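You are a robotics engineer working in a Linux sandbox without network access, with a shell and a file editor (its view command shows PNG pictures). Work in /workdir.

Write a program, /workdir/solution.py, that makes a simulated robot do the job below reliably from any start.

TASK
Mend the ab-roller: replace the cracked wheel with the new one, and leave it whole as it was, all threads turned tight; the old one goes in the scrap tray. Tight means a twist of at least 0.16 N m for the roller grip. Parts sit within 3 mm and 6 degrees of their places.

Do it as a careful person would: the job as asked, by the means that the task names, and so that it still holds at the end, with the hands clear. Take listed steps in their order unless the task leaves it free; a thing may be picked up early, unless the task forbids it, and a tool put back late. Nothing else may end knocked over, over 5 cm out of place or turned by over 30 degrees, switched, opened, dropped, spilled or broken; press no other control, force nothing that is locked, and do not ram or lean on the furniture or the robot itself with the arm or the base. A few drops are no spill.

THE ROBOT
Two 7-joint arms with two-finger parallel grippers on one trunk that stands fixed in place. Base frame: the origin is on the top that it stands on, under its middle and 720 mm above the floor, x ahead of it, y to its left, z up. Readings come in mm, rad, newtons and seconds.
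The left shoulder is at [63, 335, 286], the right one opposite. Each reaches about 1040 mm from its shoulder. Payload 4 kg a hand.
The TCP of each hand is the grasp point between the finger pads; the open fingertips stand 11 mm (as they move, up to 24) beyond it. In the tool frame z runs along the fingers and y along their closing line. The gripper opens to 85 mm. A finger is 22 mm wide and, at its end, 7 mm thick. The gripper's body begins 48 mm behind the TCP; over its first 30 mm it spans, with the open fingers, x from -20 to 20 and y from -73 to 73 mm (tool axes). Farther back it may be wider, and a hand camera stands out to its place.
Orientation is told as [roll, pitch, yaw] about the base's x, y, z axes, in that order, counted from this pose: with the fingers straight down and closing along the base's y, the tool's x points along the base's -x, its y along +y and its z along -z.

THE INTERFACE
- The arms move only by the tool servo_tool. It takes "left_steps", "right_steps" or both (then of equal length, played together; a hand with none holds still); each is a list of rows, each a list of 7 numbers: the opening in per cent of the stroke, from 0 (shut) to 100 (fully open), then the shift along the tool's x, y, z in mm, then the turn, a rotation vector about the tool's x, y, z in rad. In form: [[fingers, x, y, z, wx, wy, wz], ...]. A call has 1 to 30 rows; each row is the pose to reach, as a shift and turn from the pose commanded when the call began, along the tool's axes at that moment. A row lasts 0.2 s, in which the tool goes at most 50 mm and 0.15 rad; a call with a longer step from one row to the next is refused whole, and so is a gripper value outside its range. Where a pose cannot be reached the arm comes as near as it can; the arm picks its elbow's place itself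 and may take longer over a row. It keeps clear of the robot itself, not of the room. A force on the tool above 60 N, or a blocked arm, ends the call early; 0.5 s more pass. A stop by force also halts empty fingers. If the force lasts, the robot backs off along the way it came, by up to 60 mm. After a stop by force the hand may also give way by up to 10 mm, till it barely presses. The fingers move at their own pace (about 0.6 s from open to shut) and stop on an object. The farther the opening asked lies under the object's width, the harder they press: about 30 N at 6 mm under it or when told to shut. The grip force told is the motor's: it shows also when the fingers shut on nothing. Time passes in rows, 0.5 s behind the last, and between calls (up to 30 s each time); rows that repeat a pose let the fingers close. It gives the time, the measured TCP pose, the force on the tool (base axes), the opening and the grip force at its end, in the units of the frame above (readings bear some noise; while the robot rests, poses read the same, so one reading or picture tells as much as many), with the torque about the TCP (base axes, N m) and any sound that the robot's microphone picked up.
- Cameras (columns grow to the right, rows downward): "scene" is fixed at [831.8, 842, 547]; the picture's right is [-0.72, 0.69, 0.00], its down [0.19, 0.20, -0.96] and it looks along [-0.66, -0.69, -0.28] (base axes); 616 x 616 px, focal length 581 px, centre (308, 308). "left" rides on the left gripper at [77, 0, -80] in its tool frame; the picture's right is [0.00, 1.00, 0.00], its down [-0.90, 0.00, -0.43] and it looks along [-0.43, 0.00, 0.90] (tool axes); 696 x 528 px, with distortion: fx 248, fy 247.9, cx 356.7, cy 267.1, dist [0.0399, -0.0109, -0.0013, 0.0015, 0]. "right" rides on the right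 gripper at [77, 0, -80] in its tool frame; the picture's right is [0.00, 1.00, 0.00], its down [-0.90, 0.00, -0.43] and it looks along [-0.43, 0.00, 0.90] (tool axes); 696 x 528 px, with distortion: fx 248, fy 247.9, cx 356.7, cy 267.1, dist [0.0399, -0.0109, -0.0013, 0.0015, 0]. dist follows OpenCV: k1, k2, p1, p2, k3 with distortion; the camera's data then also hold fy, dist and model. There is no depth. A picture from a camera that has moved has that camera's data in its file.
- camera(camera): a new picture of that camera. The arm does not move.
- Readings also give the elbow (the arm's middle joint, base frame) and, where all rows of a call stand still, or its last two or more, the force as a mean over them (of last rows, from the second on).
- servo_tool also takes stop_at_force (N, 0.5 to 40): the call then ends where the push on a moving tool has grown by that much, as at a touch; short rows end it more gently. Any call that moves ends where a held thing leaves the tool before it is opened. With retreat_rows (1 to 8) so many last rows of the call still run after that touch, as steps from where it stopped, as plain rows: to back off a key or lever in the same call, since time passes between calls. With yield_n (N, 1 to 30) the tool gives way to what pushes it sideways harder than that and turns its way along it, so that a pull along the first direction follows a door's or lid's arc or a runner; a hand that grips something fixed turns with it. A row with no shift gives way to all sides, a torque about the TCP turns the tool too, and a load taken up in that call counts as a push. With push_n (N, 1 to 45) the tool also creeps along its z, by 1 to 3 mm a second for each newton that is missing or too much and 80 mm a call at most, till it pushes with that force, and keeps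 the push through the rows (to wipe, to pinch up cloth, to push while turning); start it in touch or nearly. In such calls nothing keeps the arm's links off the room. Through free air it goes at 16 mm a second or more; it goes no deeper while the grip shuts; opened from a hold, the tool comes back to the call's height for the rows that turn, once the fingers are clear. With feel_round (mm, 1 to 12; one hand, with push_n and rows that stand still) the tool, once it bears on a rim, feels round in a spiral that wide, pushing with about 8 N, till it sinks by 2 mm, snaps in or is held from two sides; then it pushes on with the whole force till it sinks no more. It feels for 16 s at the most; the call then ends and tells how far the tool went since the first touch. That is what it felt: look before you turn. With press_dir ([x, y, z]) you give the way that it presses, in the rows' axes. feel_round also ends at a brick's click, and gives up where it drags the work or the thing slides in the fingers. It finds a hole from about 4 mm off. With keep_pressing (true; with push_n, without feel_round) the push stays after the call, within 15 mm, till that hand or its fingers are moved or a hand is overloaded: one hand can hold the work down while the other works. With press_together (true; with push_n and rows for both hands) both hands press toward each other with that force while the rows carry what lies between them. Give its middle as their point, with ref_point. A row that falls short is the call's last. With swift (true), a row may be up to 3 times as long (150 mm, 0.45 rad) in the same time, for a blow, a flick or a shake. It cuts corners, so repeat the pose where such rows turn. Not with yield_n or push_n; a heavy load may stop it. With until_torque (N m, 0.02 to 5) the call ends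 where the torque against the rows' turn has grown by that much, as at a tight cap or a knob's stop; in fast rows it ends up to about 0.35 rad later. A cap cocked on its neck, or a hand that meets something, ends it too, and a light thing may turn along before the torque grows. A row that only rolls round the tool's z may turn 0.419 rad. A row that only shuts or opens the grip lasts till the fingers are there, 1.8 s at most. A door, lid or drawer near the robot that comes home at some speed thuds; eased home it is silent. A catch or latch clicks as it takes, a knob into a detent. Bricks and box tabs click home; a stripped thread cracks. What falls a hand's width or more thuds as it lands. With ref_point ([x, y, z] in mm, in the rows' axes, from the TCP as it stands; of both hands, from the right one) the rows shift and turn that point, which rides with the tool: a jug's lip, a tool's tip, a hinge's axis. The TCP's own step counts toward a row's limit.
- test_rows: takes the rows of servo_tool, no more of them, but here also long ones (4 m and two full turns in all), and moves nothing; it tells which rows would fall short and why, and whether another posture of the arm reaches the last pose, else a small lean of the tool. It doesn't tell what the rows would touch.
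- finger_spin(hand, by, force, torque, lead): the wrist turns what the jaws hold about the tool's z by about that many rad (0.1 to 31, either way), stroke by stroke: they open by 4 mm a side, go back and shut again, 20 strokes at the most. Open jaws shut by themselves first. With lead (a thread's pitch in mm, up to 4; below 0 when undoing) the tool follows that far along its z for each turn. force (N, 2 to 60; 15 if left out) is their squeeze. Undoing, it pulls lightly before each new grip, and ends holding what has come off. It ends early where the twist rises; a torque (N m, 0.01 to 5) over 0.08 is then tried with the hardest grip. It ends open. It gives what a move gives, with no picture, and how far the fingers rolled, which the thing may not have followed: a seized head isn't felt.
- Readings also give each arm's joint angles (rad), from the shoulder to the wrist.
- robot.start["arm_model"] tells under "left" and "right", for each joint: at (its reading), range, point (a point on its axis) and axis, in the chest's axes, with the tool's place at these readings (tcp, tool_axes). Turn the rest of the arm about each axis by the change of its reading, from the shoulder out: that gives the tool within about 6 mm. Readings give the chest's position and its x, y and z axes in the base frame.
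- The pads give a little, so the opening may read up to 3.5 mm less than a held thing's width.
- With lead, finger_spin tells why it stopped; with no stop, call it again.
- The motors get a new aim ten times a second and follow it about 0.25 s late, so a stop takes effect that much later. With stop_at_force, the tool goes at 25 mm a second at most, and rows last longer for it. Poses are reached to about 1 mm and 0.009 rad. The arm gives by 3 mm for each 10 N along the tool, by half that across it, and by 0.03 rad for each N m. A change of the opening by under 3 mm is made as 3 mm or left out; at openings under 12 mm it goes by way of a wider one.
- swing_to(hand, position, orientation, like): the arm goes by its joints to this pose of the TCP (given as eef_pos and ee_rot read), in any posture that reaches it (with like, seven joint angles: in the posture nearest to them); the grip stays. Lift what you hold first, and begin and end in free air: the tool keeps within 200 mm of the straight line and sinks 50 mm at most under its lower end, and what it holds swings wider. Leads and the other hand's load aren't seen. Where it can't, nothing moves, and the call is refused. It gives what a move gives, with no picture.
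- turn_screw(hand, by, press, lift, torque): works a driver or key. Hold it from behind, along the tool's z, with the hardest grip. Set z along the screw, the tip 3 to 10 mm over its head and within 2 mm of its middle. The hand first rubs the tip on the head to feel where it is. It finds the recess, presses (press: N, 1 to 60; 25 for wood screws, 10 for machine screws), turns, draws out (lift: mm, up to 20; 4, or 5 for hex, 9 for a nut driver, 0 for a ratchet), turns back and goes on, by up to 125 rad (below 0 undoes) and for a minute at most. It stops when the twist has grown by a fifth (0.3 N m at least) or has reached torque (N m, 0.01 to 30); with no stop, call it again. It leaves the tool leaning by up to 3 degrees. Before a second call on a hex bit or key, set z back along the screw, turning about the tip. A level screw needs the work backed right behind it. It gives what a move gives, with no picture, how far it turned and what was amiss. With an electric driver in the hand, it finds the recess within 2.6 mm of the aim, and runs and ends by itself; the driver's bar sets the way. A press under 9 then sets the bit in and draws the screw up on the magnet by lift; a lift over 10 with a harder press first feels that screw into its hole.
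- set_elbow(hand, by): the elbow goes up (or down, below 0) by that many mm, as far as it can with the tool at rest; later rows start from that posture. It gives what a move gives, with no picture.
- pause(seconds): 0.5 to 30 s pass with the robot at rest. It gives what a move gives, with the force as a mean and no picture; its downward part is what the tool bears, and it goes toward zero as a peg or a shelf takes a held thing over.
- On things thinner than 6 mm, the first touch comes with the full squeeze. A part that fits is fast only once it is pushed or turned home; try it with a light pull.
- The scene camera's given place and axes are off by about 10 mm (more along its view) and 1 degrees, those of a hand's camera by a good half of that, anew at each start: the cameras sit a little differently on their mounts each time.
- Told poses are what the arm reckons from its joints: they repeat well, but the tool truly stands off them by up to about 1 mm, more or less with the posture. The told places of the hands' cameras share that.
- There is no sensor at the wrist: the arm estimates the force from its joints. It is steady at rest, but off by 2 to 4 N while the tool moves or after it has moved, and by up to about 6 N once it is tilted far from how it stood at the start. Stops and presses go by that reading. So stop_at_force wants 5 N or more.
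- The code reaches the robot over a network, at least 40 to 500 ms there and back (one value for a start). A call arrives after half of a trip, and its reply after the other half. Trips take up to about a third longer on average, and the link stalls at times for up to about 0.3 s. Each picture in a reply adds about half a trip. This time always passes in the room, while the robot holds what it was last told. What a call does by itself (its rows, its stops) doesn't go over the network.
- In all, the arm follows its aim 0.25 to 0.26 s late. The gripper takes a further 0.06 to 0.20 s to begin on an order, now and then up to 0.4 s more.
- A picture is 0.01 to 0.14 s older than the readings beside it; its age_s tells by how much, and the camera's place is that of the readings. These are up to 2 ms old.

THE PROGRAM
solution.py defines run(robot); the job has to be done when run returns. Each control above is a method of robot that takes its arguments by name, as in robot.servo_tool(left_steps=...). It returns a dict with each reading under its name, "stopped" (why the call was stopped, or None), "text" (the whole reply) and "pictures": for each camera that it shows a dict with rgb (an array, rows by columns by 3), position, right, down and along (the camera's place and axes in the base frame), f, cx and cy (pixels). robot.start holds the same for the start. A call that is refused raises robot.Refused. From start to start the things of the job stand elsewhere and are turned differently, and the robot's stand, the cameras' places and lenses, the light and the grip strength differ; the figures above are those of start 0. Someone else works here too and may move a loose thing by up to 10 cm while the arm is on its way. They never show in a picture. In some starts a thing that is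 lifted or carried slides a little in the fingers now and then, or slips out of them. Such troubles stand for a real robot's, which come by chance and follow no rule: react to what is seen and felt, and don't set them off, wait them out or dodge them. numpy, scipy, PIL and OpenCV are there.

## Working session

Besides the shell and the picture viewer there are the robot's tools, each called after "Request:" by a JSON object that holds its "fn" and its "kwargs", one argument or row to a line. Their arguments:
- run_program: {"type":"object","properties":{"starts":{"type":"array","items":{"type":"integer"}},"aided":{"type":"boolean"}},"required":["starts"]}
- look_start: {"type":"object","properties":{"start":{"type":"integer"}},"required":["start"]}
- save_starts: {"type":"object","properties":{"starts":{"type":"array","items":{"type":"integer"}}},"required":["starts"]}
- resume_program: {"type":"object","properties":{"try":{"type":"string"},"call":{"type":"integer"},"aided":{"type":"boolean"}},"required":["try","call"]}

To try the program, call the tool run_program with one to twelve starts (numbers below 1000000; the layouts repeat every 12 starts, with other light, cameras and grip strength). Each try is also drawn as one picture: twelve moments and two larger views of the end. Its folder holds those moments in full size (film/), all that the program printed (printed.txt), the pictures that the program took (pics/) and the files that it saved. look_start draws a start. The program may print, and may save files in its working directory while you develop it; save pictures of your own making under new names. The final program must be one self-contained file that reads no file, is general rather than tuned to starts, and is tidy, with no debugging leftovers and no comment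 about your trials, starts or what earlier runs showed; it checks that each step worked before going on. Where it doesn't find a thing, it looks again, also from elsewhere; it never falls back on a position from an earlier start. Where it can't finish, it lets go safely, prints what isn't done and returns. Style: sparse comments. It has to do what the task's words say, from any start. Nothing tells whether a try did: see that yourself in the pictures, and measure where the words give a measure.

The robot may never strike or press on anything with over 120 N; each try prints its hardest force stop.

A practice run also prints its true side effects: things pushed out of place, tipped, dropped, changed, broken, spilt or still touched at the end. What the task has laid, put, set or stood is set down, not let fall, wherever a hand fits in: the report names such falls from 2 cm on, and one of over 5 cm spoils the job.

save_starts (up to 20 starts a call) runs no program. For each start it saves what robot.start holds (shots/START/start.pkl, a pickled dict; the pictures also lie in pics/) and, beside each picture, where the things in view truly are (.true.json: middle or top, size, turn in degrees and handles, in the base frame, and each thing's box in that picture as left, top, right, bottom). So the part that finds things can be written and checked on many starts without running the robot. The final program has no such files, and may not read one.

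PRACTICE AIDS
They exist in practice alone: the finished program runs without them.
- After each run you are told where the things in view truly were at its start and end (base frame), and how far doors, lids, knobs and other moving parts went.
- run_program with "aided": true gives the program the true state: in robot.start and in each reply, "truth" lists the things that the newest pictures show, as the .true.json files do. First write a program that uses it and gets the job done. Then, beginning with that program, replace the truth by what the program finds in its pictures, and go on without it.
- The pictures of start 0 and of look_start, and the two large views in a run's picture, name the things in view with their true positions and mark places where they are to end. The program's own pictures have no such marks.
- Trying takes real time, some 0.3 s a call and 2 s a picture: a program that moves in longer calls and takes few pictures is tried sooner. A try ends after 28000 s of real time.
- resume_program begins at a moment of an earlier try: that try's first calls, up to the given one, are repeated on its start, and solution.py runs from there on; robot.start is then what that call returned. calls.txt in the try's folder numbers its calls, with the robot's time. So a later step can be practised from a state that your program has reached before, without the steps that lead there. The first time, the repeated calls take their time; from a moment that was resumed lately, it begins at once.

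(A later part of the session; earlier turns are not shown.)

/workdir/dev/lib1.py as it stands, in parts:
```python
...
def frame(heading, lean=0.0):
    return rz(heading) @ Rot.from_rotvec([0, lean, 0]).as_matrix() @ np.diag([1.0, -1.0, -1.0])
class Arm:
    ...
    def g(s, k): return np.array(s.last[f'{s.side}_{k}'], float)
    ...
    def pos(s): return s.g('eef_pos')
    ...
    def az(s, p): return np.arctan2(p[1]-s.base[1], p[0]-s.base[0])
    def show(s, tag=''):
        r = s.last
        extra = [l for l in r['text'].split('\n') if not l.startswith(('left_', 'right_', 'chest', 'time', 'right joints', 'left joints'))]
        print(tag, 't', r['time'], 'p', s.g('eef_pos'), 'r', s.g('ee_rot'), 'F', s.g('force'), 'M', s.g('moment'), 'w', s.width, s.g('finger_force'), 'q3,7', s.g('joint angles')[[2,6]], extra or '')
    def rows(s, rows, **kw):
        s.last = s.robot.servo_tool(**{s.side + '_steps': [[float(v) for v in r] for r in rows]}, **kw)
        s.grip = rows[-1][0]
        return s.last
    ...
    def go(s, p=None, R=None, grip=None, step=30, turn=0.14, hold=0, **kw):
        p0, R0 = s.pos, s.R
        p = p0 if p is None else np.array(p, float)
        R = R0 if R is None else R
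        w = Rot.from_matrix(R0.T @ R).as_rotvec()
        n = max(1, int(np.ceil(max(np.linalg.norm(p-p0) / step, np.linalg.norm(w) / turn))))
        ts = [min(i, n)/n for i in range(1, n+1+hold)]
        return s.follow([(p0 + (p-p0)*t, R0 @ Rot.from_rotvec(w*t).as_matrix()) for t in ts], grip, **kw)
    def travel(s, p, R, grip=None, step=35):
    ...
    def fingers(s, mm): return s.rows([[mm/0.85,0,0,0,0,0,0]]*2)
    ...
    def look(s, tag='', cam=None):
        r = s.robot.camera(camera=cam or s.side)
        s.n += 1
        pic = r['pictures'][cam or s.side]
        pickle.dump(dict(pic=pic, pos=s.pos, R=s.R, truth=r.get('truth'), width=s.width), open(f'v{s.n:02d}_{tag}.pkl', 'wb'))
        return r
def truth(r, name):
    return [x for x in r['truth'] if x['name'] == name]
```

```bash
cd /workdir; head -22 runs/004_start1/printed.txt | cut -c1-200; ls runs/004_start1
```

```text
high t 4.8 p [ 150.1 -519.8  470.6] r [-0.004  0.004  2.016] F [ 1.5  0.3 -0.1] M [-0.03  0.13 -0.05] w 85.0 0.1 q3,7 [ 0.264 -0.119] 
cal t 8.2 p [ 150.  -520.3  399.6] r [-0.007 -0.004 -2.7  ] F [ 0.6 -0.3 -0.4] M [0.16 0.1  0.09] w 85.0 0.0 q3,7 [0.489 1.297] 
cal t 9.9 p [ 150.8 -519.7  300.2] r [ 0.    -0.002 -2.699] F [ 0.8 -0.5  0.7] M [0.07 0.17 0.16] w 85.0 0.1 q3,7 [0.548 1.306] 
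cal t 13.2 p [ 150.4 -520.5  300.1] r [-0.004  0.007  2.014] F [ 0.   0.1 -1.2] M [ 0.06  0.15 -0.01] w 85.0 0.1 q3,7 [ 0.314 -0.122] 
cal t 16.6 p [ 150.2 -520.4  299.7] r [ 0.002 -0.002  0.44 ] F [ 0.3  0.3 -0.8] M [ 0.01 -0.03 -0.01] w 85.0 0.1 q3,7 [ 0.072 -1.592] 
down t 17.7 p [ 150.4 -519.2  277.4] r [ 0.002 -0.002  0.452] F [0.8 0.6 0.6] M [ 0.16 -0.05  0.17] w 47.2 0.1 q3,7 [ 0.075 -1.583] 
down t 18.6 p [ 150.7 -520.1  278.8] r [-0.002  0.007  0.442] F [0.6 0.6 0.5] M [0.07 0.01 0.14] w 47.2 0.1 q3,7 [ 0.066 -1.604] 
grip t 19.9 p [ 149.6 -520.   278.9] r [0.002 0.007 0.444] F [-1.   2.8  1.2] M [0.05 0.08 0.05] w 31.6 27.9 q3,7 [ 0.068 -1.6  ] 
turn t 22.8 p [ 150.7 -519.6  279.7] r [ 0.002 -0.003 -2.693] F [1.9 3.7 1.8] M [-0.05 -0.09  0.  ] w 31.6 27.6 q3,7 [0.878 0.513] 
pull t 24.1 p [ 150.6 -519.6  279.7] r [ 0.002 -0.002 -2.69 ] F [ 3.   3.2 -4.4] M [-0.06 -0.08  0.03] w 31.6 27.7 q3,7 [0.878 0.515] 
back t 29.6 p [ 150.  -520.8  279.5] r [0.    0.005 0.44 ] F [ 0.7  0.2 -0.3] M [0.06 0.01 0.11] w 45.6 0.1 q3,7 [ 0.068 -1.599] 
grip t 32.0 p [ 150.4 -519.5  279.7] r [0.    0.    0.445] F [1.1 0.3 2.4] M [ 0.15  0.13 -0.11] w 31.6 27.2 q3,7 [ 0.073 -1.592] 
turn t 35.1 p [ 149.6 -519.8  280.2] r [ 0.002 -0.004 -2.697] F [-1.9 -0.8  1.1] M [-0.06 -0.14 -0.1 ] w 31.6 28.1 q3,7 [0.876 0.504] 
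pull t 36.4 p [ 149.5 -519.9  280.2] r [ 0.    -0.004 -2.697] F [ 0.1  0.3 -6.2] M [-0.08 -0.12 -0.05] w 31.6 27.6 q3,7 [0.876 0.504] 
back t 41.6 p [ 150.  -520.2  280. ] r [-0.001 -0.004  0.44 ] F [-0.4  0.6 -0.1] M [ 0.09  0.02 -0.07] w 45.6 0.1 q3,7 [ 0.14  -1.613] 
grip t 43.9 p [ 150.7 -519.2  280.2] r [0.003 0.005 0.452] F [0.9 0.1 0.5] M [0.06 0.08 0.05] w 31.6 27.7 q3,7 [ 0.133 -1.618] 
turn t 46.9 p [ 149.7 -520.1  280.8] r [ 0.002 -0.012 -2.691] F [-3.2 -0.5  2.5] M [ 0.01  0.01 -0.06] w 31.6 27.9 q3,7 [0.867 0.466] 
pull t 48.1 p [ 149.7 -520.   280.8] r [ 0.003 -0.01  -2.693] F [-1.9 -2.  -7.5] M [-0.01 -0.03  0.01] w 31.6 27.4 q3,7 [0.866 0.466] 
back t 53.2 p [ 151.1 -519.2  280.8] r [0.    0.007 0.444] F [0.3 0.4 0.3] M [ 0.05 -0.04 -0.08] w 45.6 0.0 q3,7 [ 0.202 -1.66 ] 
grip t 55.5 p [ 149.9 -519.8  281.8] r [ 0.004 -0.002  0.447] F [0.4 1.5 0.5] M [0.13 0.06 0.06] w 31.6 27.7 q3,7 [ 0.218 -1.639] 
turn t 58.6 p [ 150.3 -519.8  282.3] r [ 0.     0.    -2.691] F [ 2.3  4.  -1.2] M [-0.11  0.16 -0.12] w 31.6 27.8 q3,7 [0.855 0.426] 
pull t 59.8 p [ 150.3 -519.8  282.3] r [ 0.     0.    -2.691] F [ 1.6  1.5 -7.5] M [-0.08  0.04  0.01] w 31.6 28.3 q3,7 [0.853 0.428] 
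calls.txt
film
film.png
pics
printed.txt
solution.py
v01_high.pkl
v02_cal.pkl
v03_cal.pkl
v04_cal.pkl
v05_cal.pkl
v06_off.pkl
```

```bash
cd /workdir; cat dev/lib1.py > solution.py; cat >> solution.py <<'EOF'
def run(robot):
    a = Arm(robot, 'right')
    c = np.array([150.3, -520])
    h = a.az(c)
    def T(name, tag=''):
        print('   ', [(t['centre'], t['yaw'], t['tilt']) for t in truth(a.look(tag), name)])
    def over(p, z, lean=0): a.travel([*p, z], frame(a.az(p), lean))
    def down(p, z, **kw): a.go([*p, z], frame(a.az(p)), **kw)
    G, S, W = np.array([0., -640]), np.array([0., -730]), np.array([305., -630])
    a.go([*c, 330]); T('roller grip', 'griphand')
    over(G, 330); down(G, 90); down(G, 70, step=2, stop_at_force=6); a.show('grip set'); T('roller grip', 'gripset')
    a.fingers(55); down(G, 150); T('roller grip', 'gripstand'); down(G, 300)
    over(c, 260); T('white spacer', 'spacer'); down(c, 209.5); down(c, 209.5); a.fingers(0); a.show('spacer grip'); T('white spacer', 'spacergrip')
    down(c, 250, step=8); a.show('lift'); T('white spacer', 'spacerhand')
    over(S, 250); down(S, 32); down(S, 15, step=2, stop_at_force=6); a.show('spacer set'); a.fingers(55); down(S, 70); T('white spacer', 'spacerstand'); down(S, 260)
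    over(c, 260); T('wheel', 'topwheel')
    a.fingers(0); down(c, 220, step=2, stop_at_force=6); a.show('stud touch'); down(c, 250); a.fingers(48)
    down(c, 200); down(c, 175, step=2, stop_at_force=6); a.show('web touch')
    down(c, 194); down(c, 194); a.fingers(0); a.show('hub'); T('wheel', 'wheelgrip')
    down(c, 270, step=8); a.show('lift'); T('wheel', 'wheelhand')
    over(W, 270); down(W, 56); down(W, 38, step=2, stop_at_force=6); a.show('wheel set'); a.fingers(55); down(W, 100); T('wheel', 'wheelstand'); down(W, 260)
    over(c, 260); T('cracked wheel', 'cracked'); a.fingers(48)
    down(c, 170); down(c, 140, step=2, stop_at_force=6); a.show('palm touch')
    down(c, 158); down(c, 158); a.fingers(0); a.show('hub'); T('cracked wheel', 'crackgrip')
    down(c, 270, step=8); a.show('lift'); T('cracked wheel', 'crackhand')
EOF
```

```text
(no output)
```

Request:
{"fn": "resume_program", "kwargs": {
  "try": "004_start1",
  "call": 66,
  "aided": true
}}

```text
start 1: the program ran to its end; ended at 196 s after 58 calls; force stops 0; side effects: ar worn is still touched; picture: runs/005_start1/film.png
truly, at the start (base frame, mm): wheel middle [147.0, -744.0, 18.0], turned -137.0 degrees; wheel middle [151.0, -520.0, 166.0], turned 90.0 degrees; white spacer middle [150.0, -520.0, 190.0], turned 90.0 degrees; roller grip middle [151.0, -520.0, 246.0], turned 90.0 degrees; cracked wheel middle [151.0, -520.0, 130.0], turned 90.0 degrees; scrap top [241.0, -270.0, 4.0], turned 90.0 degrees
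truly, at the end (base frame, mm): wheel middle [147.0, -744.0, 18.0], turned -137.0 degrees; wheel middle [306.0, -631.0, 18.0], turned 103.0 degrees; white spacer middle [-1.0, -730.0, 6.0], turned 55.0 degrees; roller grip middle [1.0, -641.0, 50.0], turned -37.0 degrees; cracked wheel middle [150.0, -519.0, 242.0], turned 90.0 degrees; scrap top [241.0, -270.0, 4.0], turned 90.0 degrees; scrap tray middle [241.0, -270.0, 18.0], turned 90.0 degrees; leaflet middle [-145.0, -322.0, 133.0], turned 85.0 degrees
0.2   25.5] r [ 0.    -0.003  1.424] F [ 1.1 -0.1  0.4] M [ 0.11 -0.02  0.04] w 34.3 27.3 q3,7 [ 2.278 -0.878] ["stopped in row 6 (right hand): the force on the tool changed by as much as was asked; the commanded pose now lies on the row's line, as far along as the tool got"]
    [([-1.0, -730.0, 6.0], 55.0, 0)]
    [([147.0, -744.0, 18.0], -137.0, 0), ([150.0, -520.0, 166.0], 90.0, 0)]
stud touch t 153.6 p [ 150.2 -520.3  230. ] r [0.002 0.    2.011] F [ 0.5  1.6 -0.3] M [-0.29  0.05  0.03] w 0.0 22.5 q3,7 [ 0.998 -0.562] ["stopped in row 18 (right hand): the force on the tool changed by as much as was asked; the commanded pose now lies on the row's line, as far along as the tool got"]
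web touch t 160.0 p [ 150.4 -519.9  184.1] r [-0.002 -0.002  2.018] F [-0.3 -1.7  0.8] M [0.19 0.05 0.07] w 48.0 0.2 q3,7 [ 1.232 -0.49 ] ["stopped in row 11 (right hand): the force on the tool changed by as much as was asked; the commanded pose now lies on the row's line, as far along as the tool got"]
hub t 163.8 p [ 150.9 -519.9  194. ] r [0.007 0.    2.02 ] F [ 0.2 -0.5  0.2] M [ 0.13 -0.09 -0.04] w 37.4 27.8 q3,7 [ 1.157 -0.513] 
    [([147.0, -744.0, 18.0], -137.0, 0), ([151.0, -520.0, 166.0], 90.0, 0)]
lift t 166.7 p [ 149.6 -519.4  270.2] r [-0.002  0.004  2.012] F [-0.2  0.5 -3.3] M [-0.23 -0.13 -0.09] w 37.4 27.3 q3,7 [ 0.866 -0.572] 
    [([147.0, -744.0, 18.0], -137.0, 0), ([150.0, -519.0, 242.0], 90.0, 1)]
wheel set t 174.9 p [ 305.4 -630.3   45.6] r [0.004 0.004 2.257] F [ 0.7 -0.7  1. ] M [ 0.04 -0.22 -0.05] w 37.4 27.7 q3,7 [ 2.292 -0.84 ] ["stopped in row 9 (right hand): the force on the tool changed by as much as was asked; the commanded pose now lies on the row's line, as far along as the tool got"]
    [([147.0, -744.0, 18.0], -137.0, 0), ([306.0, -631.0, 18.0], 103.0, 0)]
    [([151.0, -520.0, 130.0], 90.0, 0)]
palm touch t 187.9 p [ 150.2 -519.7  157.9] r [0.    0.002 2.014] F [-0.1  0.4  0.4] M [-0.05  0.05  0.15] w 48.0 0.1 q3,7 [ 1.442 -0.548] ["stopped in row 8 (right hand): the force on the tool changed by as much as was asked; the commanded pose now lies on the row's line, as far along as the tool got"]
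hub t 191.7 p [ 150.5 -520.6  157.8] r [0.    0.002 2.014] F [ 0.7  0.9 -0.6] M [-0.01 -0.07  0.04] w 37.4 27.9 q3,7 [ 1.45  -0.546] 
    [([151.0, -520.0, 130.0], 90.0, 0)]
lift t 195.6 p [ 150.  -519.7  270.7] r [0.    0.002 2.016] F [ 0.8  0.9 -2.1] M [-0.07  0.07 -0.07] w 37.4 28.7 q3,7 [ 0.885 -0.62 ] 
    [([150.0, -519.0, 243.0], 90.0, 0)]
```

```bash
cd /workdir; cat > dev/sheet.py <<'EOF'
import sys, pickle, glob, cv2, numpy as np, os
def sheet(files, out='/tmp/z.png', cols=4, scale=0.66, crop=None):
    ims=[]
    for f in files:
        im = pickle.load(open(f,'rb'))['pic']['rgb'][...,::-1].copy() if f.endswith('pkl') else cv2.imread(f)
        if crop: im=im[crop[1]:crop[3],crop[0]:crop[2]]
        im=cv2.resize(im,None,fx=scale,fy=scale,interpolation=cv2.INTER_AREA if scale<1 else cv2.INTER_CUBIC)
        cv2.putText(im,os.path.basename(f)[:-4],(3,14),0,0.5,(0,255,255),1); ims.append(im)
    H=max(i.shape[0] for i in ims); W=max(i.shape[1] for i in ims); rows=(len(ims)+cols-1)//cols
    S=np.zeros((H*rows,W*cols,3),np.uint8)
    for k,i in enumerate(ims): S[H*(k//cols):H*(k//cols)+i.shape[0],W*(k%cols):W*(k%cols)+i.shape[1]]=i
    cv2.imwrite(out,S)
if __name__=='__main__':
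    sheet(sys.argv[3:],cols=int(sys.argv[1]),scale=float(sys.argv[2]))
EOF
python3 dev/sheet.py 4 0.66 runs/004_start1/v01* runs/005_start1/v*.pkl
```

```text
(no output)
```

View /tmp/z.png

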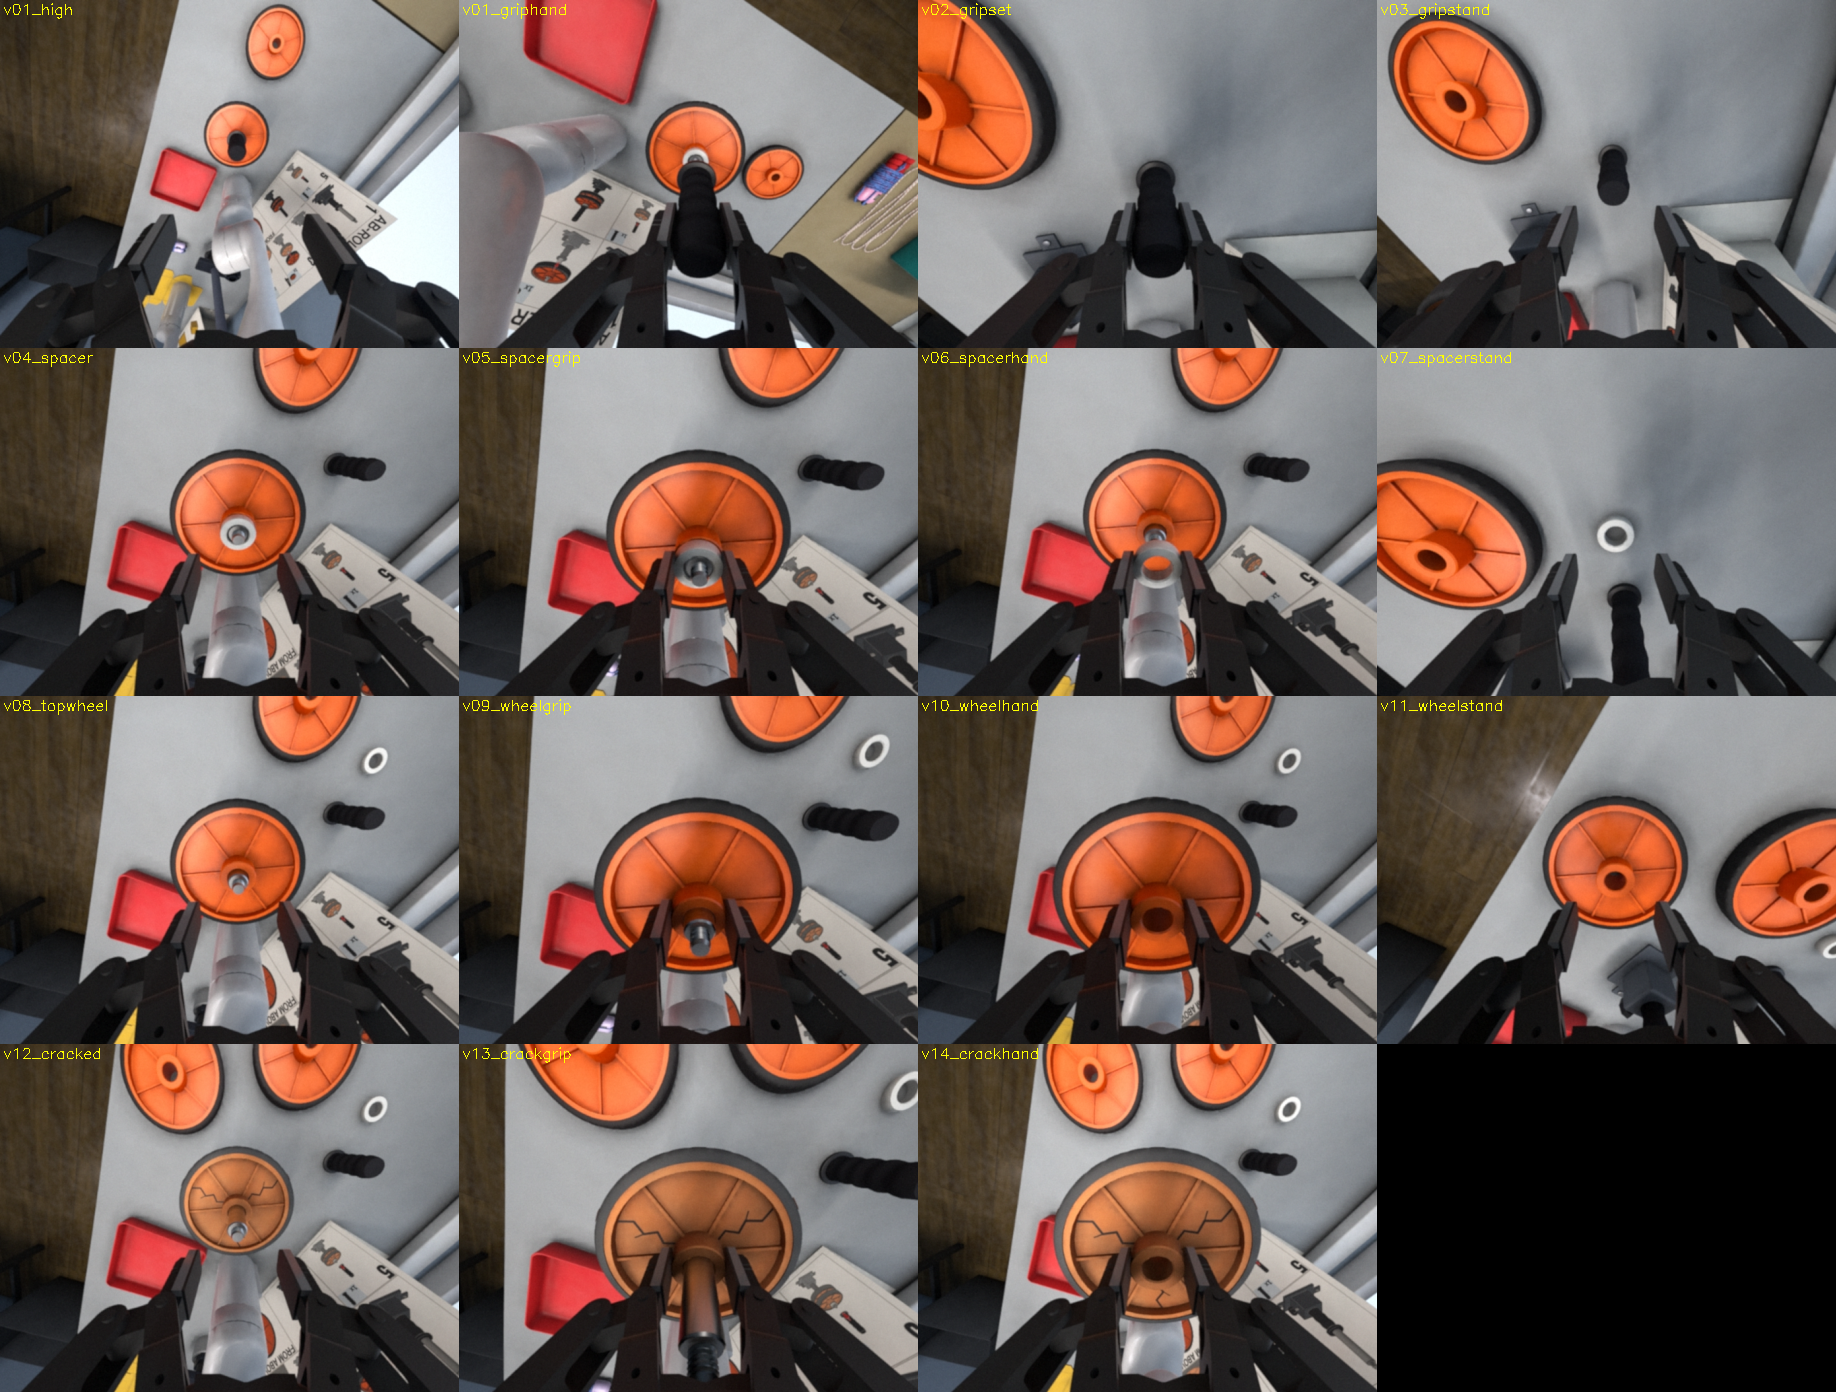

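```bash
cd /workdir; head -12 runs/005_start1/printed.txt | cut -c1-220
```

```text
    [([150.0, -520.0, 297.0], 90.0, 0)]
grip set t 118.3 p [   1.1 -640.5   83. ] r [-0.002  0.002  1.381] F [ 2.2  0.3 -0.3] M [0.12 0.12 0.18] w 31.6 27.5 q3,7 [ 2.014 -0.974] ["stopped in row 6 (right hand): the force on the tool changed by as much as was a
    [([1.0, -641.0, 50.0], -37.0, 0)]
    [([1.0, -641.0, 50.0], -37.0, 0)]
    [([150.0, -520.0, 190.0], 90.0, 0)]
spacer grip t 129.0 p [ 151.  -519.8  209.6] r [0.    0.    2.021] F [-0.3 -0.7  0.6] M [ 0.21 -0.07 -0.05] w 34.3 27.9 q3,7 [ 1.091 -0.565] 
    [([151.0, -520.0, 190.0], 89.0, 0)]
lift t 131.2 p [ 149.2 -520.   249.9] r [0.    0.002 2.012] F [1.3 1.7 0.5] M [-0.09  0.17  0.01] w 34.3 27.8 q3,7 [ 0.935 -0.592] 
    [([149.0, -520.0, 230.0], 89.0, 0)]
spacer set t 139.6 p [  -0.5 -730.2   25.5] r [ 0.    -0.003  1.424] F [ 1.1 -0.1  0.4] M [ 0.11 -0.02  0.04] w 34.3 27.3 q3,7 [ 2.278 -0.878] ["stopped in row 6 (right hand): the force on the tool changed by as much as 
    [([-1.0, -730.0, 6.0], 55.0, 0)]
    [([147.0, -744.0, 18.0], -137.0, 0), ([150.0, -520.0, 166.0], 90.0, 0)]
```

View /workdir/runs/005_start1/film.png

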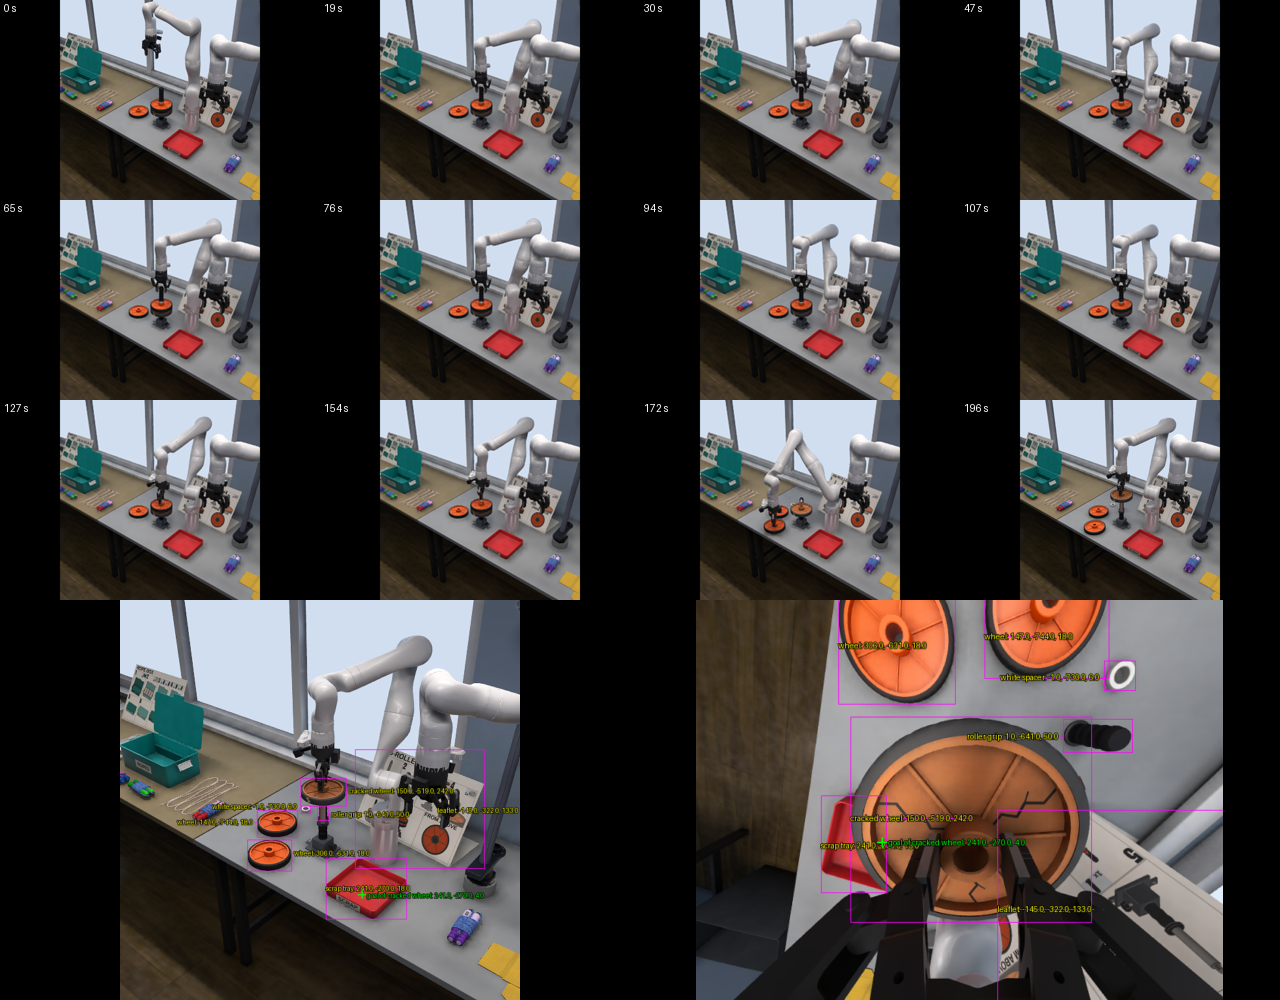

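```bash
cd /workdir; cat dev/lib1.py > solution.py; cat >> solution.py <<'EOF'
def run(robot):
    a = Arm(robot, 'right')
    c = np.array([150.3, -520])
    h = a.az(c)
    def T(name, tag=''):
        r = truth(a.look(tag), name)
        print('   ', [(t['centre'], t['yaw'], t['tilt']) for t in r]); return r
    def over(p, z, lean=0): a.travel([*p, z], frame(a.az(p), lean))
    def down(p, z, **kw): a.go([*p, z], frame(a.az(p)), **kw)
    G, S, W, N = np.array([1., -640.7]), np.array([-0.7, -730.1]), np.array([305.7, -630.7]), np.array([147., -744])
    for off in ([0,0],[1,0],[2,0],[0,2],[3,0],[-4,0]):
        down(c+off, 262); down(c+off, 260); down(c+off, 225, step=4, stop_at_force=7); a.show(f'ins {off}'); down(a.pos[:2], 262, step=10)
    down(c, 260); down(c, 159, step=5, stop_at_force=8); a.show('back on'); a.fingers(50); down(c, 200)
    lean = 0.28
    R = frame(h, lean)
    p = np.array([*c, 143]) - R[:,2]*15
    a.go(p + [0,0,45], R); a.go(p, R, step=5, stop_at_force=6); a.show('lean'); a.fingers(0); T('cracked wheel', 'leangrip')
    a.go(p + [0,0,112], R, step=8); a.show('lift'); T('cracked wheel', 'leanhand')
    t = np.array([241., -270]); R = frame(a.az(t), lean); p = np.array([*t, 35]) - R[:,2]*15
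    a.travel(p + [0,0,220], R); a.show('over tray'); T('cracked wheel', 'overtray')
    a.go(p + [0,0,45], R); a.show('low');T('cracked wheel', 'lowtray'); a.go(p - [0,0,5], R, step=4, stop_at_force=6); a.show('tray set')
    a.fingers(50); a.go(p + [0,0,80], R); T('cracked wheel', 'intray'); a.go(p + [0,0,230], R)
    for P, zg, seat, name in ((N, 48, 112, 'wheel'), (W, 42, 148, 'wheel'), (S, 25.5, 184, 'white spacer')):
        over(P, 280); down(P, zg+50); T(name, 'hover'); down(P, zg); a.fingers(0); a.show('grip'); down(P, zg+225); over(c, zg+225); down(c, zg+212); down(c, zg+210); T(name, 'preins')
        down(c, zg+seat-4, step=5, stop_at_force=7); a.show('ins'); a.fingers(50); down(c, 280); T(name, 'seated')
    over(G, 280); down(G, 150); T('roller grip', 'hover'); down(G, 80); a.fingers(0); a.show('grip'); down(G, 310); a.travel([*c, 310], frame(h+1.57))
    a.go([*c, 292], frame(h+1.57)); a.go([*c, 290], frame(h+1.57)); T('roller grip', 'preins')
    a.go([*c, 270], frame(h+1.57), step=2, stop_at_force=6); a.show('on stud'); T('roller grip', 'onstud')
EOF
```

```text
(no output)
```

Request:
{"fn": "resume_program", "kwargs": {
  "try": "005_start1",
  "call": 124,
  "aided": true
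}}

```text
start 1: the program ran to its end; ended at 346 s after 99 calls; force stops 0; side effects: ar grip is still touched; picture: runs/006_start1/film.png
truly, at the start (base frame, mm): wheel middle [147.0, -744.0, 18.0], turned -137.0 degrees; wheel middle [151.0, -520.0, 166.0], turned 90.0 degrees; white spacer middle [150.0, -520.0, 190.0], turned 90.0 degrees; roller grip middle [151.0, -520.0, 246.0], turned 90.0 degrees; cracked wheel middle [151.0, -520.0, 130.0], turned 90.0 degrees; scrap top [241.0, -270.0, 4.0], turned 90.0 degrees
truly, at the end (base frame, mm): wheel middle [150.0, -520.0, 130.0], turned -123.0 degrees; wheel middle [150.0, -520.0, 166.0], turned 90.0 degrees; white spacer middle [151.0, -521.0, 190.0], turned 88.0 degrees; roller grip middle [150.0, -520.0, 253.0], turned 90.0 degrees; cracked wheel middle [240.0, -270.0, 22.0], turned 172.0 degrees; scrap top [240.0, -270.0, 4.0], turned 90.0 degrees; scrap tray middle [240.0, -270.0, 18.0], turned 90.0 degrees; leaflet middle [-145.0, -322.0, 133.0], turned 85.0 degrees
truly, parts that move: yellow prize box left inner wall turns from 90 (shut) to 0 (open) degrees: 0 at the start, 0 to 0 on the way, 0 at the end
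's line, as far along as the tool got"]
    [([240.0, -270.0, 22.0], 172.0, 0)]
    [([147.0, -744.0, 18.0], -137.0, 0), ([306.0, -631.0, 18.0], 103.0, 0)]
grip t 272.8 p [ 147.4 -744.7   47.4] r [0.    0.002 1.771] F [ 1.1  0.2 -0.3] M [ 0.24 -0.08  0.07] w 37.4 27.7 q3,7 [1.012 0.878] 
    [([151.0, -520.0, 229.0], -123.0, 0), ([306.0, -631.0, 18.0], 103.0, 0)]
ins t 284.3 p [ 150.5 -520.   159. ] r [-0.004  0.     2.014] F [ 0.1 -0.9 -0.1] M [0.09 0.04 0.1 ] w 37.4 27.7 q3,7 [1.845 0.73 ] ["stopped in row 21 (right hand): the force on the tool changed by as much as was asked; the commanded pose now lies on the row's line, as far along as the tool got"]
    [([150.0, -520.0, 130.0], -123.0, 0), ([306.0, -631.0, 18.0], 103.0, 0)]
    [([150.0, -520.0, 130.0], -123.0, 0), ([306.0, -631.0, 18.0], 103.0, 0)]
grip t 295.0 p [ 305.6 -631.4   42.4] r [0.003 0.004 2.257] F [1.8 0.7 1.4] M [0.33 0.02 0.04] w 37.4 28.0 q3,7 [1.025 0.97 ] 
    [([150.0, -520.0, 130.0], -123.0, 0), ([150.0, -520.0, 229.0], 89.0, 0)]
ins t 304.9 p [ 150.3 -519.5  189.7] r [-0.002  0.     2.018] F [ 1.4  0.2 -1.2] M [ 0.11 -0.01 -0.04] w 37.4 27.7 q3,7 [2.065 0.674] ["stopped in row 14 (right hand): the force on the tool changed by as much as was asked; the commanded pose now lies on the row's line, as far along as the tool got"]
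    [([150.0, -520.0, 130.0], -123.0, 0), ([150.0, -520.0, 166.0], 90.0, 0)]
    [([-1.0, -730.0, 6.0], 55.0, 0)]
grip t 316.2 p [  -0.1 -730.2   25.5] r [-0.002 -0.002  1.415] F [0.1 1.7 0.2] M [-0.19 -0.2   0.11] w 34.3 27.6 q3,7 [0.888 0.901] 
    [([151.0, -521.0, 216.0], 89.0, 0)]
ins t 325.9 p [ 150.4 -520.2  209. ] r [0.007 0.    2.017] F [-0.2  1.5  1. ] M [-0.21 -0.18 -0.09] w 34.3 27.5 q3,7 [ 0.979 -0.363] ["stopped in row 6 (right hand): the force on the tool changed by as much as was asked; the commanded pose now lies on the row's line, as far along as the tool got"]
    [([151.0, -521.0, 190.0], 88.0, 0)]
    [([1.0, -641.0, 50.0], -37.0, 0)]
grip t 335.4 p [   0.4 -641.2   79.9] r [0.005 0.    1.383] F [ 0.9 -0.4  0.6] M [0.09 0.03 0.02] w 31.6 27.7 q3,7 [ 2.236 -0.805] 
    [([150.0, -520.0, 261.0], 90.0, 1)]
on stud t 345.5 p [ 150.4 -519.4  283.2] r [-0.002  0.002 -2.695] F [0.  0.  0.3] M [ 0.21 -0.02  0.02] w 31.6 27.8 q3,7 [0.895 0.716] ["stopped in row 7 (right hand): the force on the tool changed by as much as was asked; the commanded pose now lies on the row's line, as far along as the tool got"]
    [([150.0, -520.0, 253.0], 90.0, 0)]
```

```bash
cd /workdir; head -20 runs/006_start1/printed.txt | cut -c1-200; tail -1 runs/006_start1/calls.txt
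```

```text
ins [0, 0] t 201.3 p [ 150.2 -520.1  224.9] r [-0.005 -0.007  2.016] F [ 2.5 -0.8 -1.3] M [ 0.28  0.11 -0.02] w 37.4 28.4 q3,7 [ 1.042 -0.576] 
ins [1, 0] t 207.0 p [ 151.1 -520.4  224.7] r [ 0.    -0.002  2.016] F [-1.8 -1.1 -0.9] M [ 0.02 -0.01  0.14] w 37.4 27.6 q3,7 [ 1.035 -0.583] 
ins [2, 0] t 212.4 p [ 151.2 -520.4  238.2] r [-0.002  0.     2.026] F [-1.3 -0.7 -2.7] M [0.   0.11 0.08] w 37.4 27.9 q3,7 [ 0.984 -0.588] ["stopped in row 8 (right hand): the force on the tool chang
ins [0, 2] t 217.6 p [ 150.2 -517.3  240.1] r [-0.004 -0.004  2.019] F [ 0.4  1.1 -1.3] M [-0.03  0.01 -0.08] w 37.4 27.7 q3,7 [ 0.963 -0.586] ["stopped in row 7 (right hand): the force on the tool ch
ins [3, 0] t 222.8 p [ 153.7 -520.5  240.3] r [0.004 0.007 2.026] F [ 0.8 -0.1 -1.5] M [-0.14  0.06  0.04] w 37.4 27.4 q3,7 [ 0.96  -0.574] ["stopped in row 7 (right hand): the force on the tool chang
ins [-4, 0] t 227.9 p [ 146.6 -519.9  240.2] r [-0.002 -0.002  1.993] F [-0.1  1.2 -2.8] M [-0.13 -0.14  0.04] w 37.4 27.4 q3,7 [ 0.958 -0.574] ["stopped in row 7 (right hand): the force on the tool c
back on t 234.9 p [ 150.4 -519.7  159.2] r [0.002 0.    2.016] F [ 1.9  1.2 -1. ] M [-0.23  0.26  0.09] w 37.4 27.6 q3,7 [ 1.45  -0.421] 
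lean t 241.4 p [ 152.1 -524.   157. ] r [ 0.    -0.279  2.014] F [-0.4 -0.2  0.4] M [ 0.13 -0.01  0.18] w 49.9 0.2 q3,7 [ 1.929 -0.529] 
    [([150.0, -520.0, 130.0], 89.0, 0)]
lift t 247.1 p [ 152.6 -524.2  269.3] r [ 0.004 -0.278  2.012] F [ 0.1 -1.2 -2.2] M [ 0.31 -0.16 -0.19] w 37.4 27.4 q3,7 [ 1.557 -0.288] 
    [([151.0, -520.0, 242.0], 89.0, 0)]
over tray t 250.2 p [ 243.5 -268.3  271.6] r [-0.002 -0.277 -2.815] F [ 2.3  0.  -1.4] M [ 0.23  0.1  -0.16] w 37.4 28.0 q3,7 [ 1.08  -0.065] 
    [([239.0, -270.0, 245.0], 172.0, 0)]
low t 252.4 p [ 245.6 -269.    94.5] r [-0.005 -0.276 -2.829] F [-0.2  1.6 -0.4] M [ 0.01 -0.1   0.08] w 37.4 27.9 q3,7 [0.962 0.634] 
    [([241.0, -270.0, 67.0], 172.0, 0)]
tray set t 256.1 p [ 244.6 -268.7   49.4] r [-0.004 -0.278 -2.819] F [ 0.3  0.2 -1.2] M [ 0.07  0.03 -0.13] w 37.4 27.9 q3,7 [0.812 0.789] ["stopped in row 13 (right hand): the force on the tool chang
    [([240.0, -270.0, 22.0], 172.0, 0)]
    [([147.0, -744.0, 18.0], -137.0, 0), ([306.0, -631.0, 18.0], 103.0, 0)]
grip t 272.8 p [ 147.4 -744.7   47.4] r [0.    0.002 1.771] F [ 1.1  0.2 -0.3] M [ 0.24 -0.08  0.07] w 37.4 27.7 q3,7 [1.012 0.878] 
    [([151.0, -520.0, 229.0], -123.0, 0), ([306.0, -631.0, 18.0], 103.0, 0)]
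223 345.7 s camera
```

```bash
cd /workdir; cat dev/lib1.py > solution.py; cat >> solution.py <<'EOF'
def run(robot):
    a = Arm(robot, 'right')
    c = np.array([150.3, -520])
    h = a.az(c)
    def T(name, tag=''):
        r = truth(a.look(tag), name)
        print('   ', r); return r
    a.rows([[0,0,0,1.5,0,0,0]]*2); a.show('press')
    for k in range(12):
        a.fingers(0)
        r = a.rows([[0,0,0,0.875*i/16,0,0,np.pi*i/16*0.999] for i in range(1,17)], until_torque=0.3); a.show('turn')
        if r['stopped']: break
        if k == 0:
            a.rows([[0,0,0,-3.5,0,0,0]]*3); a.show('pull')
            a.rows([[0,0,0,2.5,0,0,0]]); 
        z = a.pos[2]
        a.fingers(45)
        a.rows([[a.grip,0,0,0,0,0,-np.pi*i/8*0.999] for i in range(1,9)])
        a.go([*c, z], frame(h+1.57))
    T('roller grip')
    for k in range(14):
        a.rows([[0,0,0,0,0,0,0.015]]*4); a.show('more')
    T('roller grip')
EOF
```

```text
(no output)
```

Request:
{"fn": "resume_program", "kwargs": {
  "try": "006_start1",
  "call": 223,
  "aided": true
}}

```text
start 1: the program ran to its end; ended at 452 s after 57 calls; force stops 0; side effects: ar grip is still touched; picture: runs/007_start1/film.png
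truly, at the start (base frame, mm): wheel middle [147.0, -744.0, 18.0], turned -137.0 degrees; wheel middle [151.0, -520.0, 166.0], turned 90.0 degrees; white spacer middle [150.0, -520.0, 190.0], turned 90.0 degrees; roller grip middle [151.0, -520.0, 246.0], turned 90.0 degrees; cracked wheel middle [151.0, -520.0, 130.0], turned 90.0 degrees; scrap top [241.0, -270.0, 4.0], turned 90.0 degrees
truly, at the end (base frame, mm): wheel middle [150.0, -520.0, 130.0], turned -123.0 degrees; wheel middle [150.0, -520.0, 166.0], turned 90.0 degrees; white spacer middle [151.0, -521.0, 190.0], turned 88.0 degrees; roller grip middle [151.0, -520.0, 246.0], turned 91.0 degrees; cracked wheel middle [240.0, -270.0, 22.0], turned 172.0 degrees; scrap top [240.0, -270.0, 4.0], turned 90.0 degrees; scrap tray middle [240.0, -270.0, 18.0], turned 90.0 degrees; leaflet middle [-145.0, -322.0, 133.0], turned 85.0 degrees
truly, parts that move: yellow prize box left inner wall turns from 90 (shut) to 0 (open) degrees: 0 at the start, 0 to 0 on the way, 0 at the end
 1.2] M [ 0.13  0.01 -0.02] w 31.6 27.9 q3,7 [ 0.693 -1.934] 
turn t 430.9 p [ 149.7 -520.   278.5] r [-0.002  0.002  0.658] F [0.4 1.4 0.4] M [-0.11 -0.01 -0.27] w 31.6 27.9 q3,7 [ 0.75  -1.761] ['stopped in row 16 (right hand): the torque grew by the amount asked; the commanded pose is now the measured one']
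    [{'name': 'roller grip', 'centre': [151.0, -520.0, 246.0], 'size': [42.0, 40.0, 100.0], 'yaw': 102.0, 'tilt': 0, 'foot_top_z': [196.0, 296.0]}]
more t 432.6 p [ 149.7 -520.   278.5] r [-0.002  0.002  0.658] F [1.  0.8 0.1] M [-0.11  0.    0.15] w 31.6 27.6 q3,7 [ 0.749 -1.761] 
more t 434.1 p [ 149.7 -520.   278.5] r [-0.002  0.002  0.647] F [1.3 0.8 0.1] M [-0.12  0.14  0.19] w 31.6 27.0 q3,7 [ 0.747 -1.77 ] 
more t 435.6 p [ 149.7 -520.   278.4] r [-0.002  0.002  0.63 ] F [1.1 0.9 0.1] M [-0.21  0.19  0.31] w 31.6 28.0 q3,7 [ 0.744 -1.784] 
more t 437.1 p [ 149.7 -520.   278.4] r [-0.002  0.003  0.62 ] F [ 1.5  1.2 -0.2] M [-0.11  0.23  0.27] w 31.6 27.6 q3,7 [ 0.74  -1.792] 
more t 438.6 p [ 149.7 -519.9  278.4] r [-0.002  0.004  0.6  ] F [ 1.6  1.1 -0.3] M [-0.04  0.17  0.27] w 31.6 27.5 q3,7 [ 0.737 -1.806] 
more t 440.1 p [ 149.7 -519.9  278.4] r [-0.002  0.004  0.592] F [ 1.3  0.7 -0.2] M [0.   0.07 0.29] w 31.6 27.5 q3,7 [ 0.735 -1.813] 
more t 441.5 p [ 149.7 -519.9  278.4] r [-0.002  0.004  0.573] F [ 0.9  1.2 -0.4] M [-0.02  0.    0.26] w 31.6 27.8 q3,7 [ 0.731 -1.829] 
more t 443.0 p [ 149.7 -519.9  278.4] r [-0.002  0.004  0.558] F [ 0.9  0.6 -0.2] M [0.03 0.   0.32] w 31.6 27.6 q3,7 [ 0.728 -1.841] 
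more t 444.4 p [ 149.7 -519.9  278.4] r [-0.002  0.003  0.543] F [ 0.8  0.6 -0.6] M [-0.02 -0.06  0.42] w 31.6 27.6 q3,7 [ 0.724 -1.854] 
more t 445.9 p [ 149.7 -519.9  278.4] r [-0.002  0.004  0.525] F [ 1.2  0.5 -0.1] M [0.14 0.05 0.31] w 31.6 27.5 q3,7 [ 0.721 -1.868] 
more t 447.4 p [ 149.7 -519.9  278.4] r [-0.002  0.003  0.517] F [ 1.1  0.4 -0.2] M [0.11 0.06 0.31] w 31.6 27.5 q3,7 [ 0.719 -1.874] 
more t 448.8 p [ 149.7 -519.9  278.4] r [0.    0.003 0.501] F [ 1.2  0.4 -0.1] M [0.11 0.17 0.23] w 31.6 27.5 q3,7 [ 0.717 -1.887] 
more t 450.3 p [ 149.7 -519.9  278.4] r [0.    0.004 0.485] F [ 0.9  0.4 -0.3] M [0.11 0.12 0.24] w 31.6 27.9 q3,7 [ 0.714 -1.899] 
more t 451.8 p [ 149.7 -519.9  278.4] r [0.    0.004 0.468] F [ 1.1  0.3 -0.5] M [0.12 0.12 0.19] w 31.6 27.4 q3,7 [ 0.71  -1.913] 
    [{'name': 'roller grip', 'centre': [151.0, -520.0, 246.0], 'size': [42.0, 40.0, 100.0], 'yaw': 91.0, 'tilt': 0, 'foot_top_z': [196.0, 296.0]}]
```

```bash
cd /workdir; head -12 runs/007_start1/printed.txt | cut -c1-300
```

```text
press t 348.0 p [ 150.5 -519.5  283.2] r [-0.002  0.004 -2.693] F [0.6 4.  2.9] M [0.26 0.02 0.03] w 31.6 27.5 q3,7 [0.897 0.716] 
turn t 353.0 p [ 149.3 -519.8  282.6] r [-0.002  0.     0.449] F [0.7 3.  5.9] M [0.25 0.27 0.15] w 31.6 27.4 q3,7 [ 0.449 -1.749] 
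pull t 354.2 p [ 149.3 -519.8  282.6] r [-0.002  0.     0.447] F [-0.1  2.6 -5.5] M [0.22 0.25 0.14] w 31.6 27.5 q3,7 [ 0.449 -1.751] 
turn t 365.3 p [ 149.5 -519.9  282.3] r [0.    0.    0.428] F [-4.4  2.4  4.6] M [-0.07 -0.1  -0.11] w 31.6 27.7 q3,7 [ 0.616 -1.869] 
turn t 376.0 p [ 150.1 -519.7  281.8] r [ 0.    -0.005  0.438] F [1.  2.7 0.7] M [-0.2  -0.04  0.08] w 31.6 27.5 q3,7 [ 0.63  -1.862] 
turn t 386.4 p [ 150.3 -519.5  280.8] r [0.003 0.003 0.447] F [-0.1  1.6  1.2] M [-0.11 -0.04  0.03] w 31.6 27.9 q3,7 [ 0.649 -1.874] 
turn t 397.0 p [ 150.1 -519.5  280.2] r [0.001 0.    0.435] F [ 0.3  2.4 -0.4] M [-0.02  0.15  0.08] w 31.6 28.2 q3,7 [ 0.665 -1.899] 
turn t 407.5 p [ 149.7 -519.8  279.5] r [ 0.002 -0.002  0.441] F [1.1 0.7 0. ] M [ 0.1   0.   -0.04] w 31.6 27.2 q3,7 [ 0.686 -1.902] 
turn t 417.6 p [ 149.4 -519.8  279.3] r [0.    0.003 0.429] F [-2.9 -1.3  1.2] M [ 0.13  0.01 -0.02] w 31.6 27.9 q3,7 [ 0.693 -1.934] 
turn t 430.9 p [ 149.7 -520.   278.5] r [-0.002  0.002  0.658] F [0.4 1.4 0.4] M [-0.11 -0.01 -0.27] w 31.6 27.9 q3,7 [ 0.75  -1.761] ['stopped in row 16 (right hand): the torque grew by the amount asked; the commanded pose is now the measured one']
    [{'name': 'roller grip', 'centre': [151.0, -520.0, 246.0], 'size': [42.0, 40.0, 100.0], 'yaw': 102.0, 'tilt': 0, 'foot_top_z': [196.0, 296.0]}]
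more t 432.6 p [ 149.7 -520.   278.5] r [-0.002  0.002  0.658] F [1.  0.8 0.1] M [-0.11  0.    0.15] w 31.6 27.6 q3,7 [ 0.749 -1.761] 
```

```bash
cd /workdir; tail -22 runs/007_start1/calls.txt | head -8; cat dev/lib1.py > solution.py; cat >> solution.py <<'EOF'
def run(robot):
    a = Arm(robot, 'right')
    def T(name, tag=''):
        r = truth(a.look(tag), name)
        print('   ', r); return r
    T('roller grip')
    a.rows([[0,0,0,0.875*i/16,0,0,np.pi*i/16*0.999] for i in range(1,9)]); a.show('turn')
    out=[]
    for k in range(70):
        r=a.rows([[0,0,0,0,0,0,0.025*min(i,2)] for i in range(1,7)])
        ex=[l for l in r['text'].split('\n') if not l.startswith(('left', 'right', 'chest', 'time'))]
        out.append(f"{a.g('ee_rot')[2]:.3f}:{a.g('moment')[2]:.2f}{ex or ''}")
    print(' '.join(out)); a.show()
    T('roller grip')
EOF
```

```text
259 417.6 s servo_tool
260 419.5 s servo_tool
261 422.5 s servo_tool
262 423.4 s servo_tool
263 425.3 s servo_tool
264 430.9 s servo_tool
265 431.1 s camera
266 432.6 s servo_tool
```

Request:
{"fn": "resume_program", "kwargs": {
  "try": "007_start1",
  "call": 263,
  "aided": true
}}

```text
start 1: the program ran to its end; ended at 561 s after 74 calls; force stops 0; side effects: ar grip is still touched; picture: runs/008_start1/film.png
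truly, at the start (base frame, mm): wheel middle [147.0, -744.0, 18.0], turned -137.0 degrees; wheel middle [151.0, -520.0, 166.0], turned 90.0 degrees; white spacer middle [150.0, -520.0, 190.0], turned 90.0 degrees; roller grip middle [151.0, -520.0, 246.0], turned 90.0 degrees; cracked wheel middle [151.0, -520.0, 130.0], turned 90.0 degrees; scrap top [241.0, -270.0, 4.0], turned 90.0 degrees
truly, at the end (base frame, mm): wheel middle [150.0, -520.0, 130.0], turned -123.0 degrees; wheel middle [150.0, -520.0, 166.0], turned 90.0 degrees; white spacer middle [151.0, -521.0, 190.0], turned 88.0 degrees; roller grip middle [150.0, -520.0, 246.0], turned 90.0 degrees; cracked wheel middle [240.0, -270.0, 22.0], turned 172.0 degrees; scrap top [240.0, -270.0, 4.0], turned 90.0 degrees; scrap tray middle [240.0, -270.0, 18.0], turned 90.0 degrees; leaflet middle [-145.0, -322.0, 133.0], turned 85.0 degrees
    [{'name': 'roller grip', 'centre': [151.0, -520.0, 247.0], 'size': [42.0, 40.0, 100.0], 'yaw': -91.0, 'tilt': 0, 'foot_top_z': [197.0, 297.0]}]
turn t 429.1 p [ 150.2 -520.3  278.8] r [0.    0.    2.011] F [ 1.4  0.2 -0.2] M [ 0.21  0.12 -0.14] w 31.6 27.7 q3,7 [ 0.904 -0.803] 
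1.962:-0.07 1.915:0.03 1.862:0.19 1.813:0.03 1.761:0.02 1.711:0.02 1.662:0.03 1.614:0.09 1.564:0.00 1.517:0.03 1.464:0.02 1.417:0.10 1.365:0.07 1.311:-0.03 1.265:-0.08 1.218:-0.01 1.166:0.10 1.115:0.11 1.065:-0.01 1.011:0.05 0.967:0.09 0.920:0.07 0.869:0.20 0.817:0.08 0.770:0.11 0.719:0.21 0.672:0.22 0.625:0.23 0.574:0.29 0.522:0.24 0.471:0.23 0.430:0.62 0.384:0.55 0.331:0.49 0.281:0.55 0.225:0.39 0.176:0.43 0.133:0.51 0.084:0.70 0.031:0.44 -0.023:0.39 -0.074:0.26 -0.122:0.32 -0.166:0.50 -0.213:0.70 -0.265:0.50 -0.319:0.59 -0.368:0.44 -0.424:0.33 -0.471:0.61 -0.515:0.52 -0.565:0.59 -0.616:0.50 -0.672:0.41 -0.723:0.46 -0.771:0.51 -0.817:0.59 -0.866:0.56 -0.914:0.47 -0.972:0.39 -1.021:0.38 -1.072:0.43 -1.117:0.33 -1.169:0.64 -1.217:0.49 -1.272:0.32 -1.319:0.37 -1.370:0.32 -1.417:0.50 -1.468:0.48
 t 561.0 p [ 150.3 -520.4  278. ] r [ 0.     0.002 -1.468] F [ 2.6 -2.8  0.8] M [0.25 0.01 0.48] w 31.6 27.1 q3,7 [-0.803 -3.049] 
    [{'name': 'roller grip', 'centre': [150.0, -520.0, 246.0], 'size': [42.0, 40.0, 100.0], 'yaw': 90.0, 'tilt': 0, 'foot_top_z': [196.0, 296.0]}]
```

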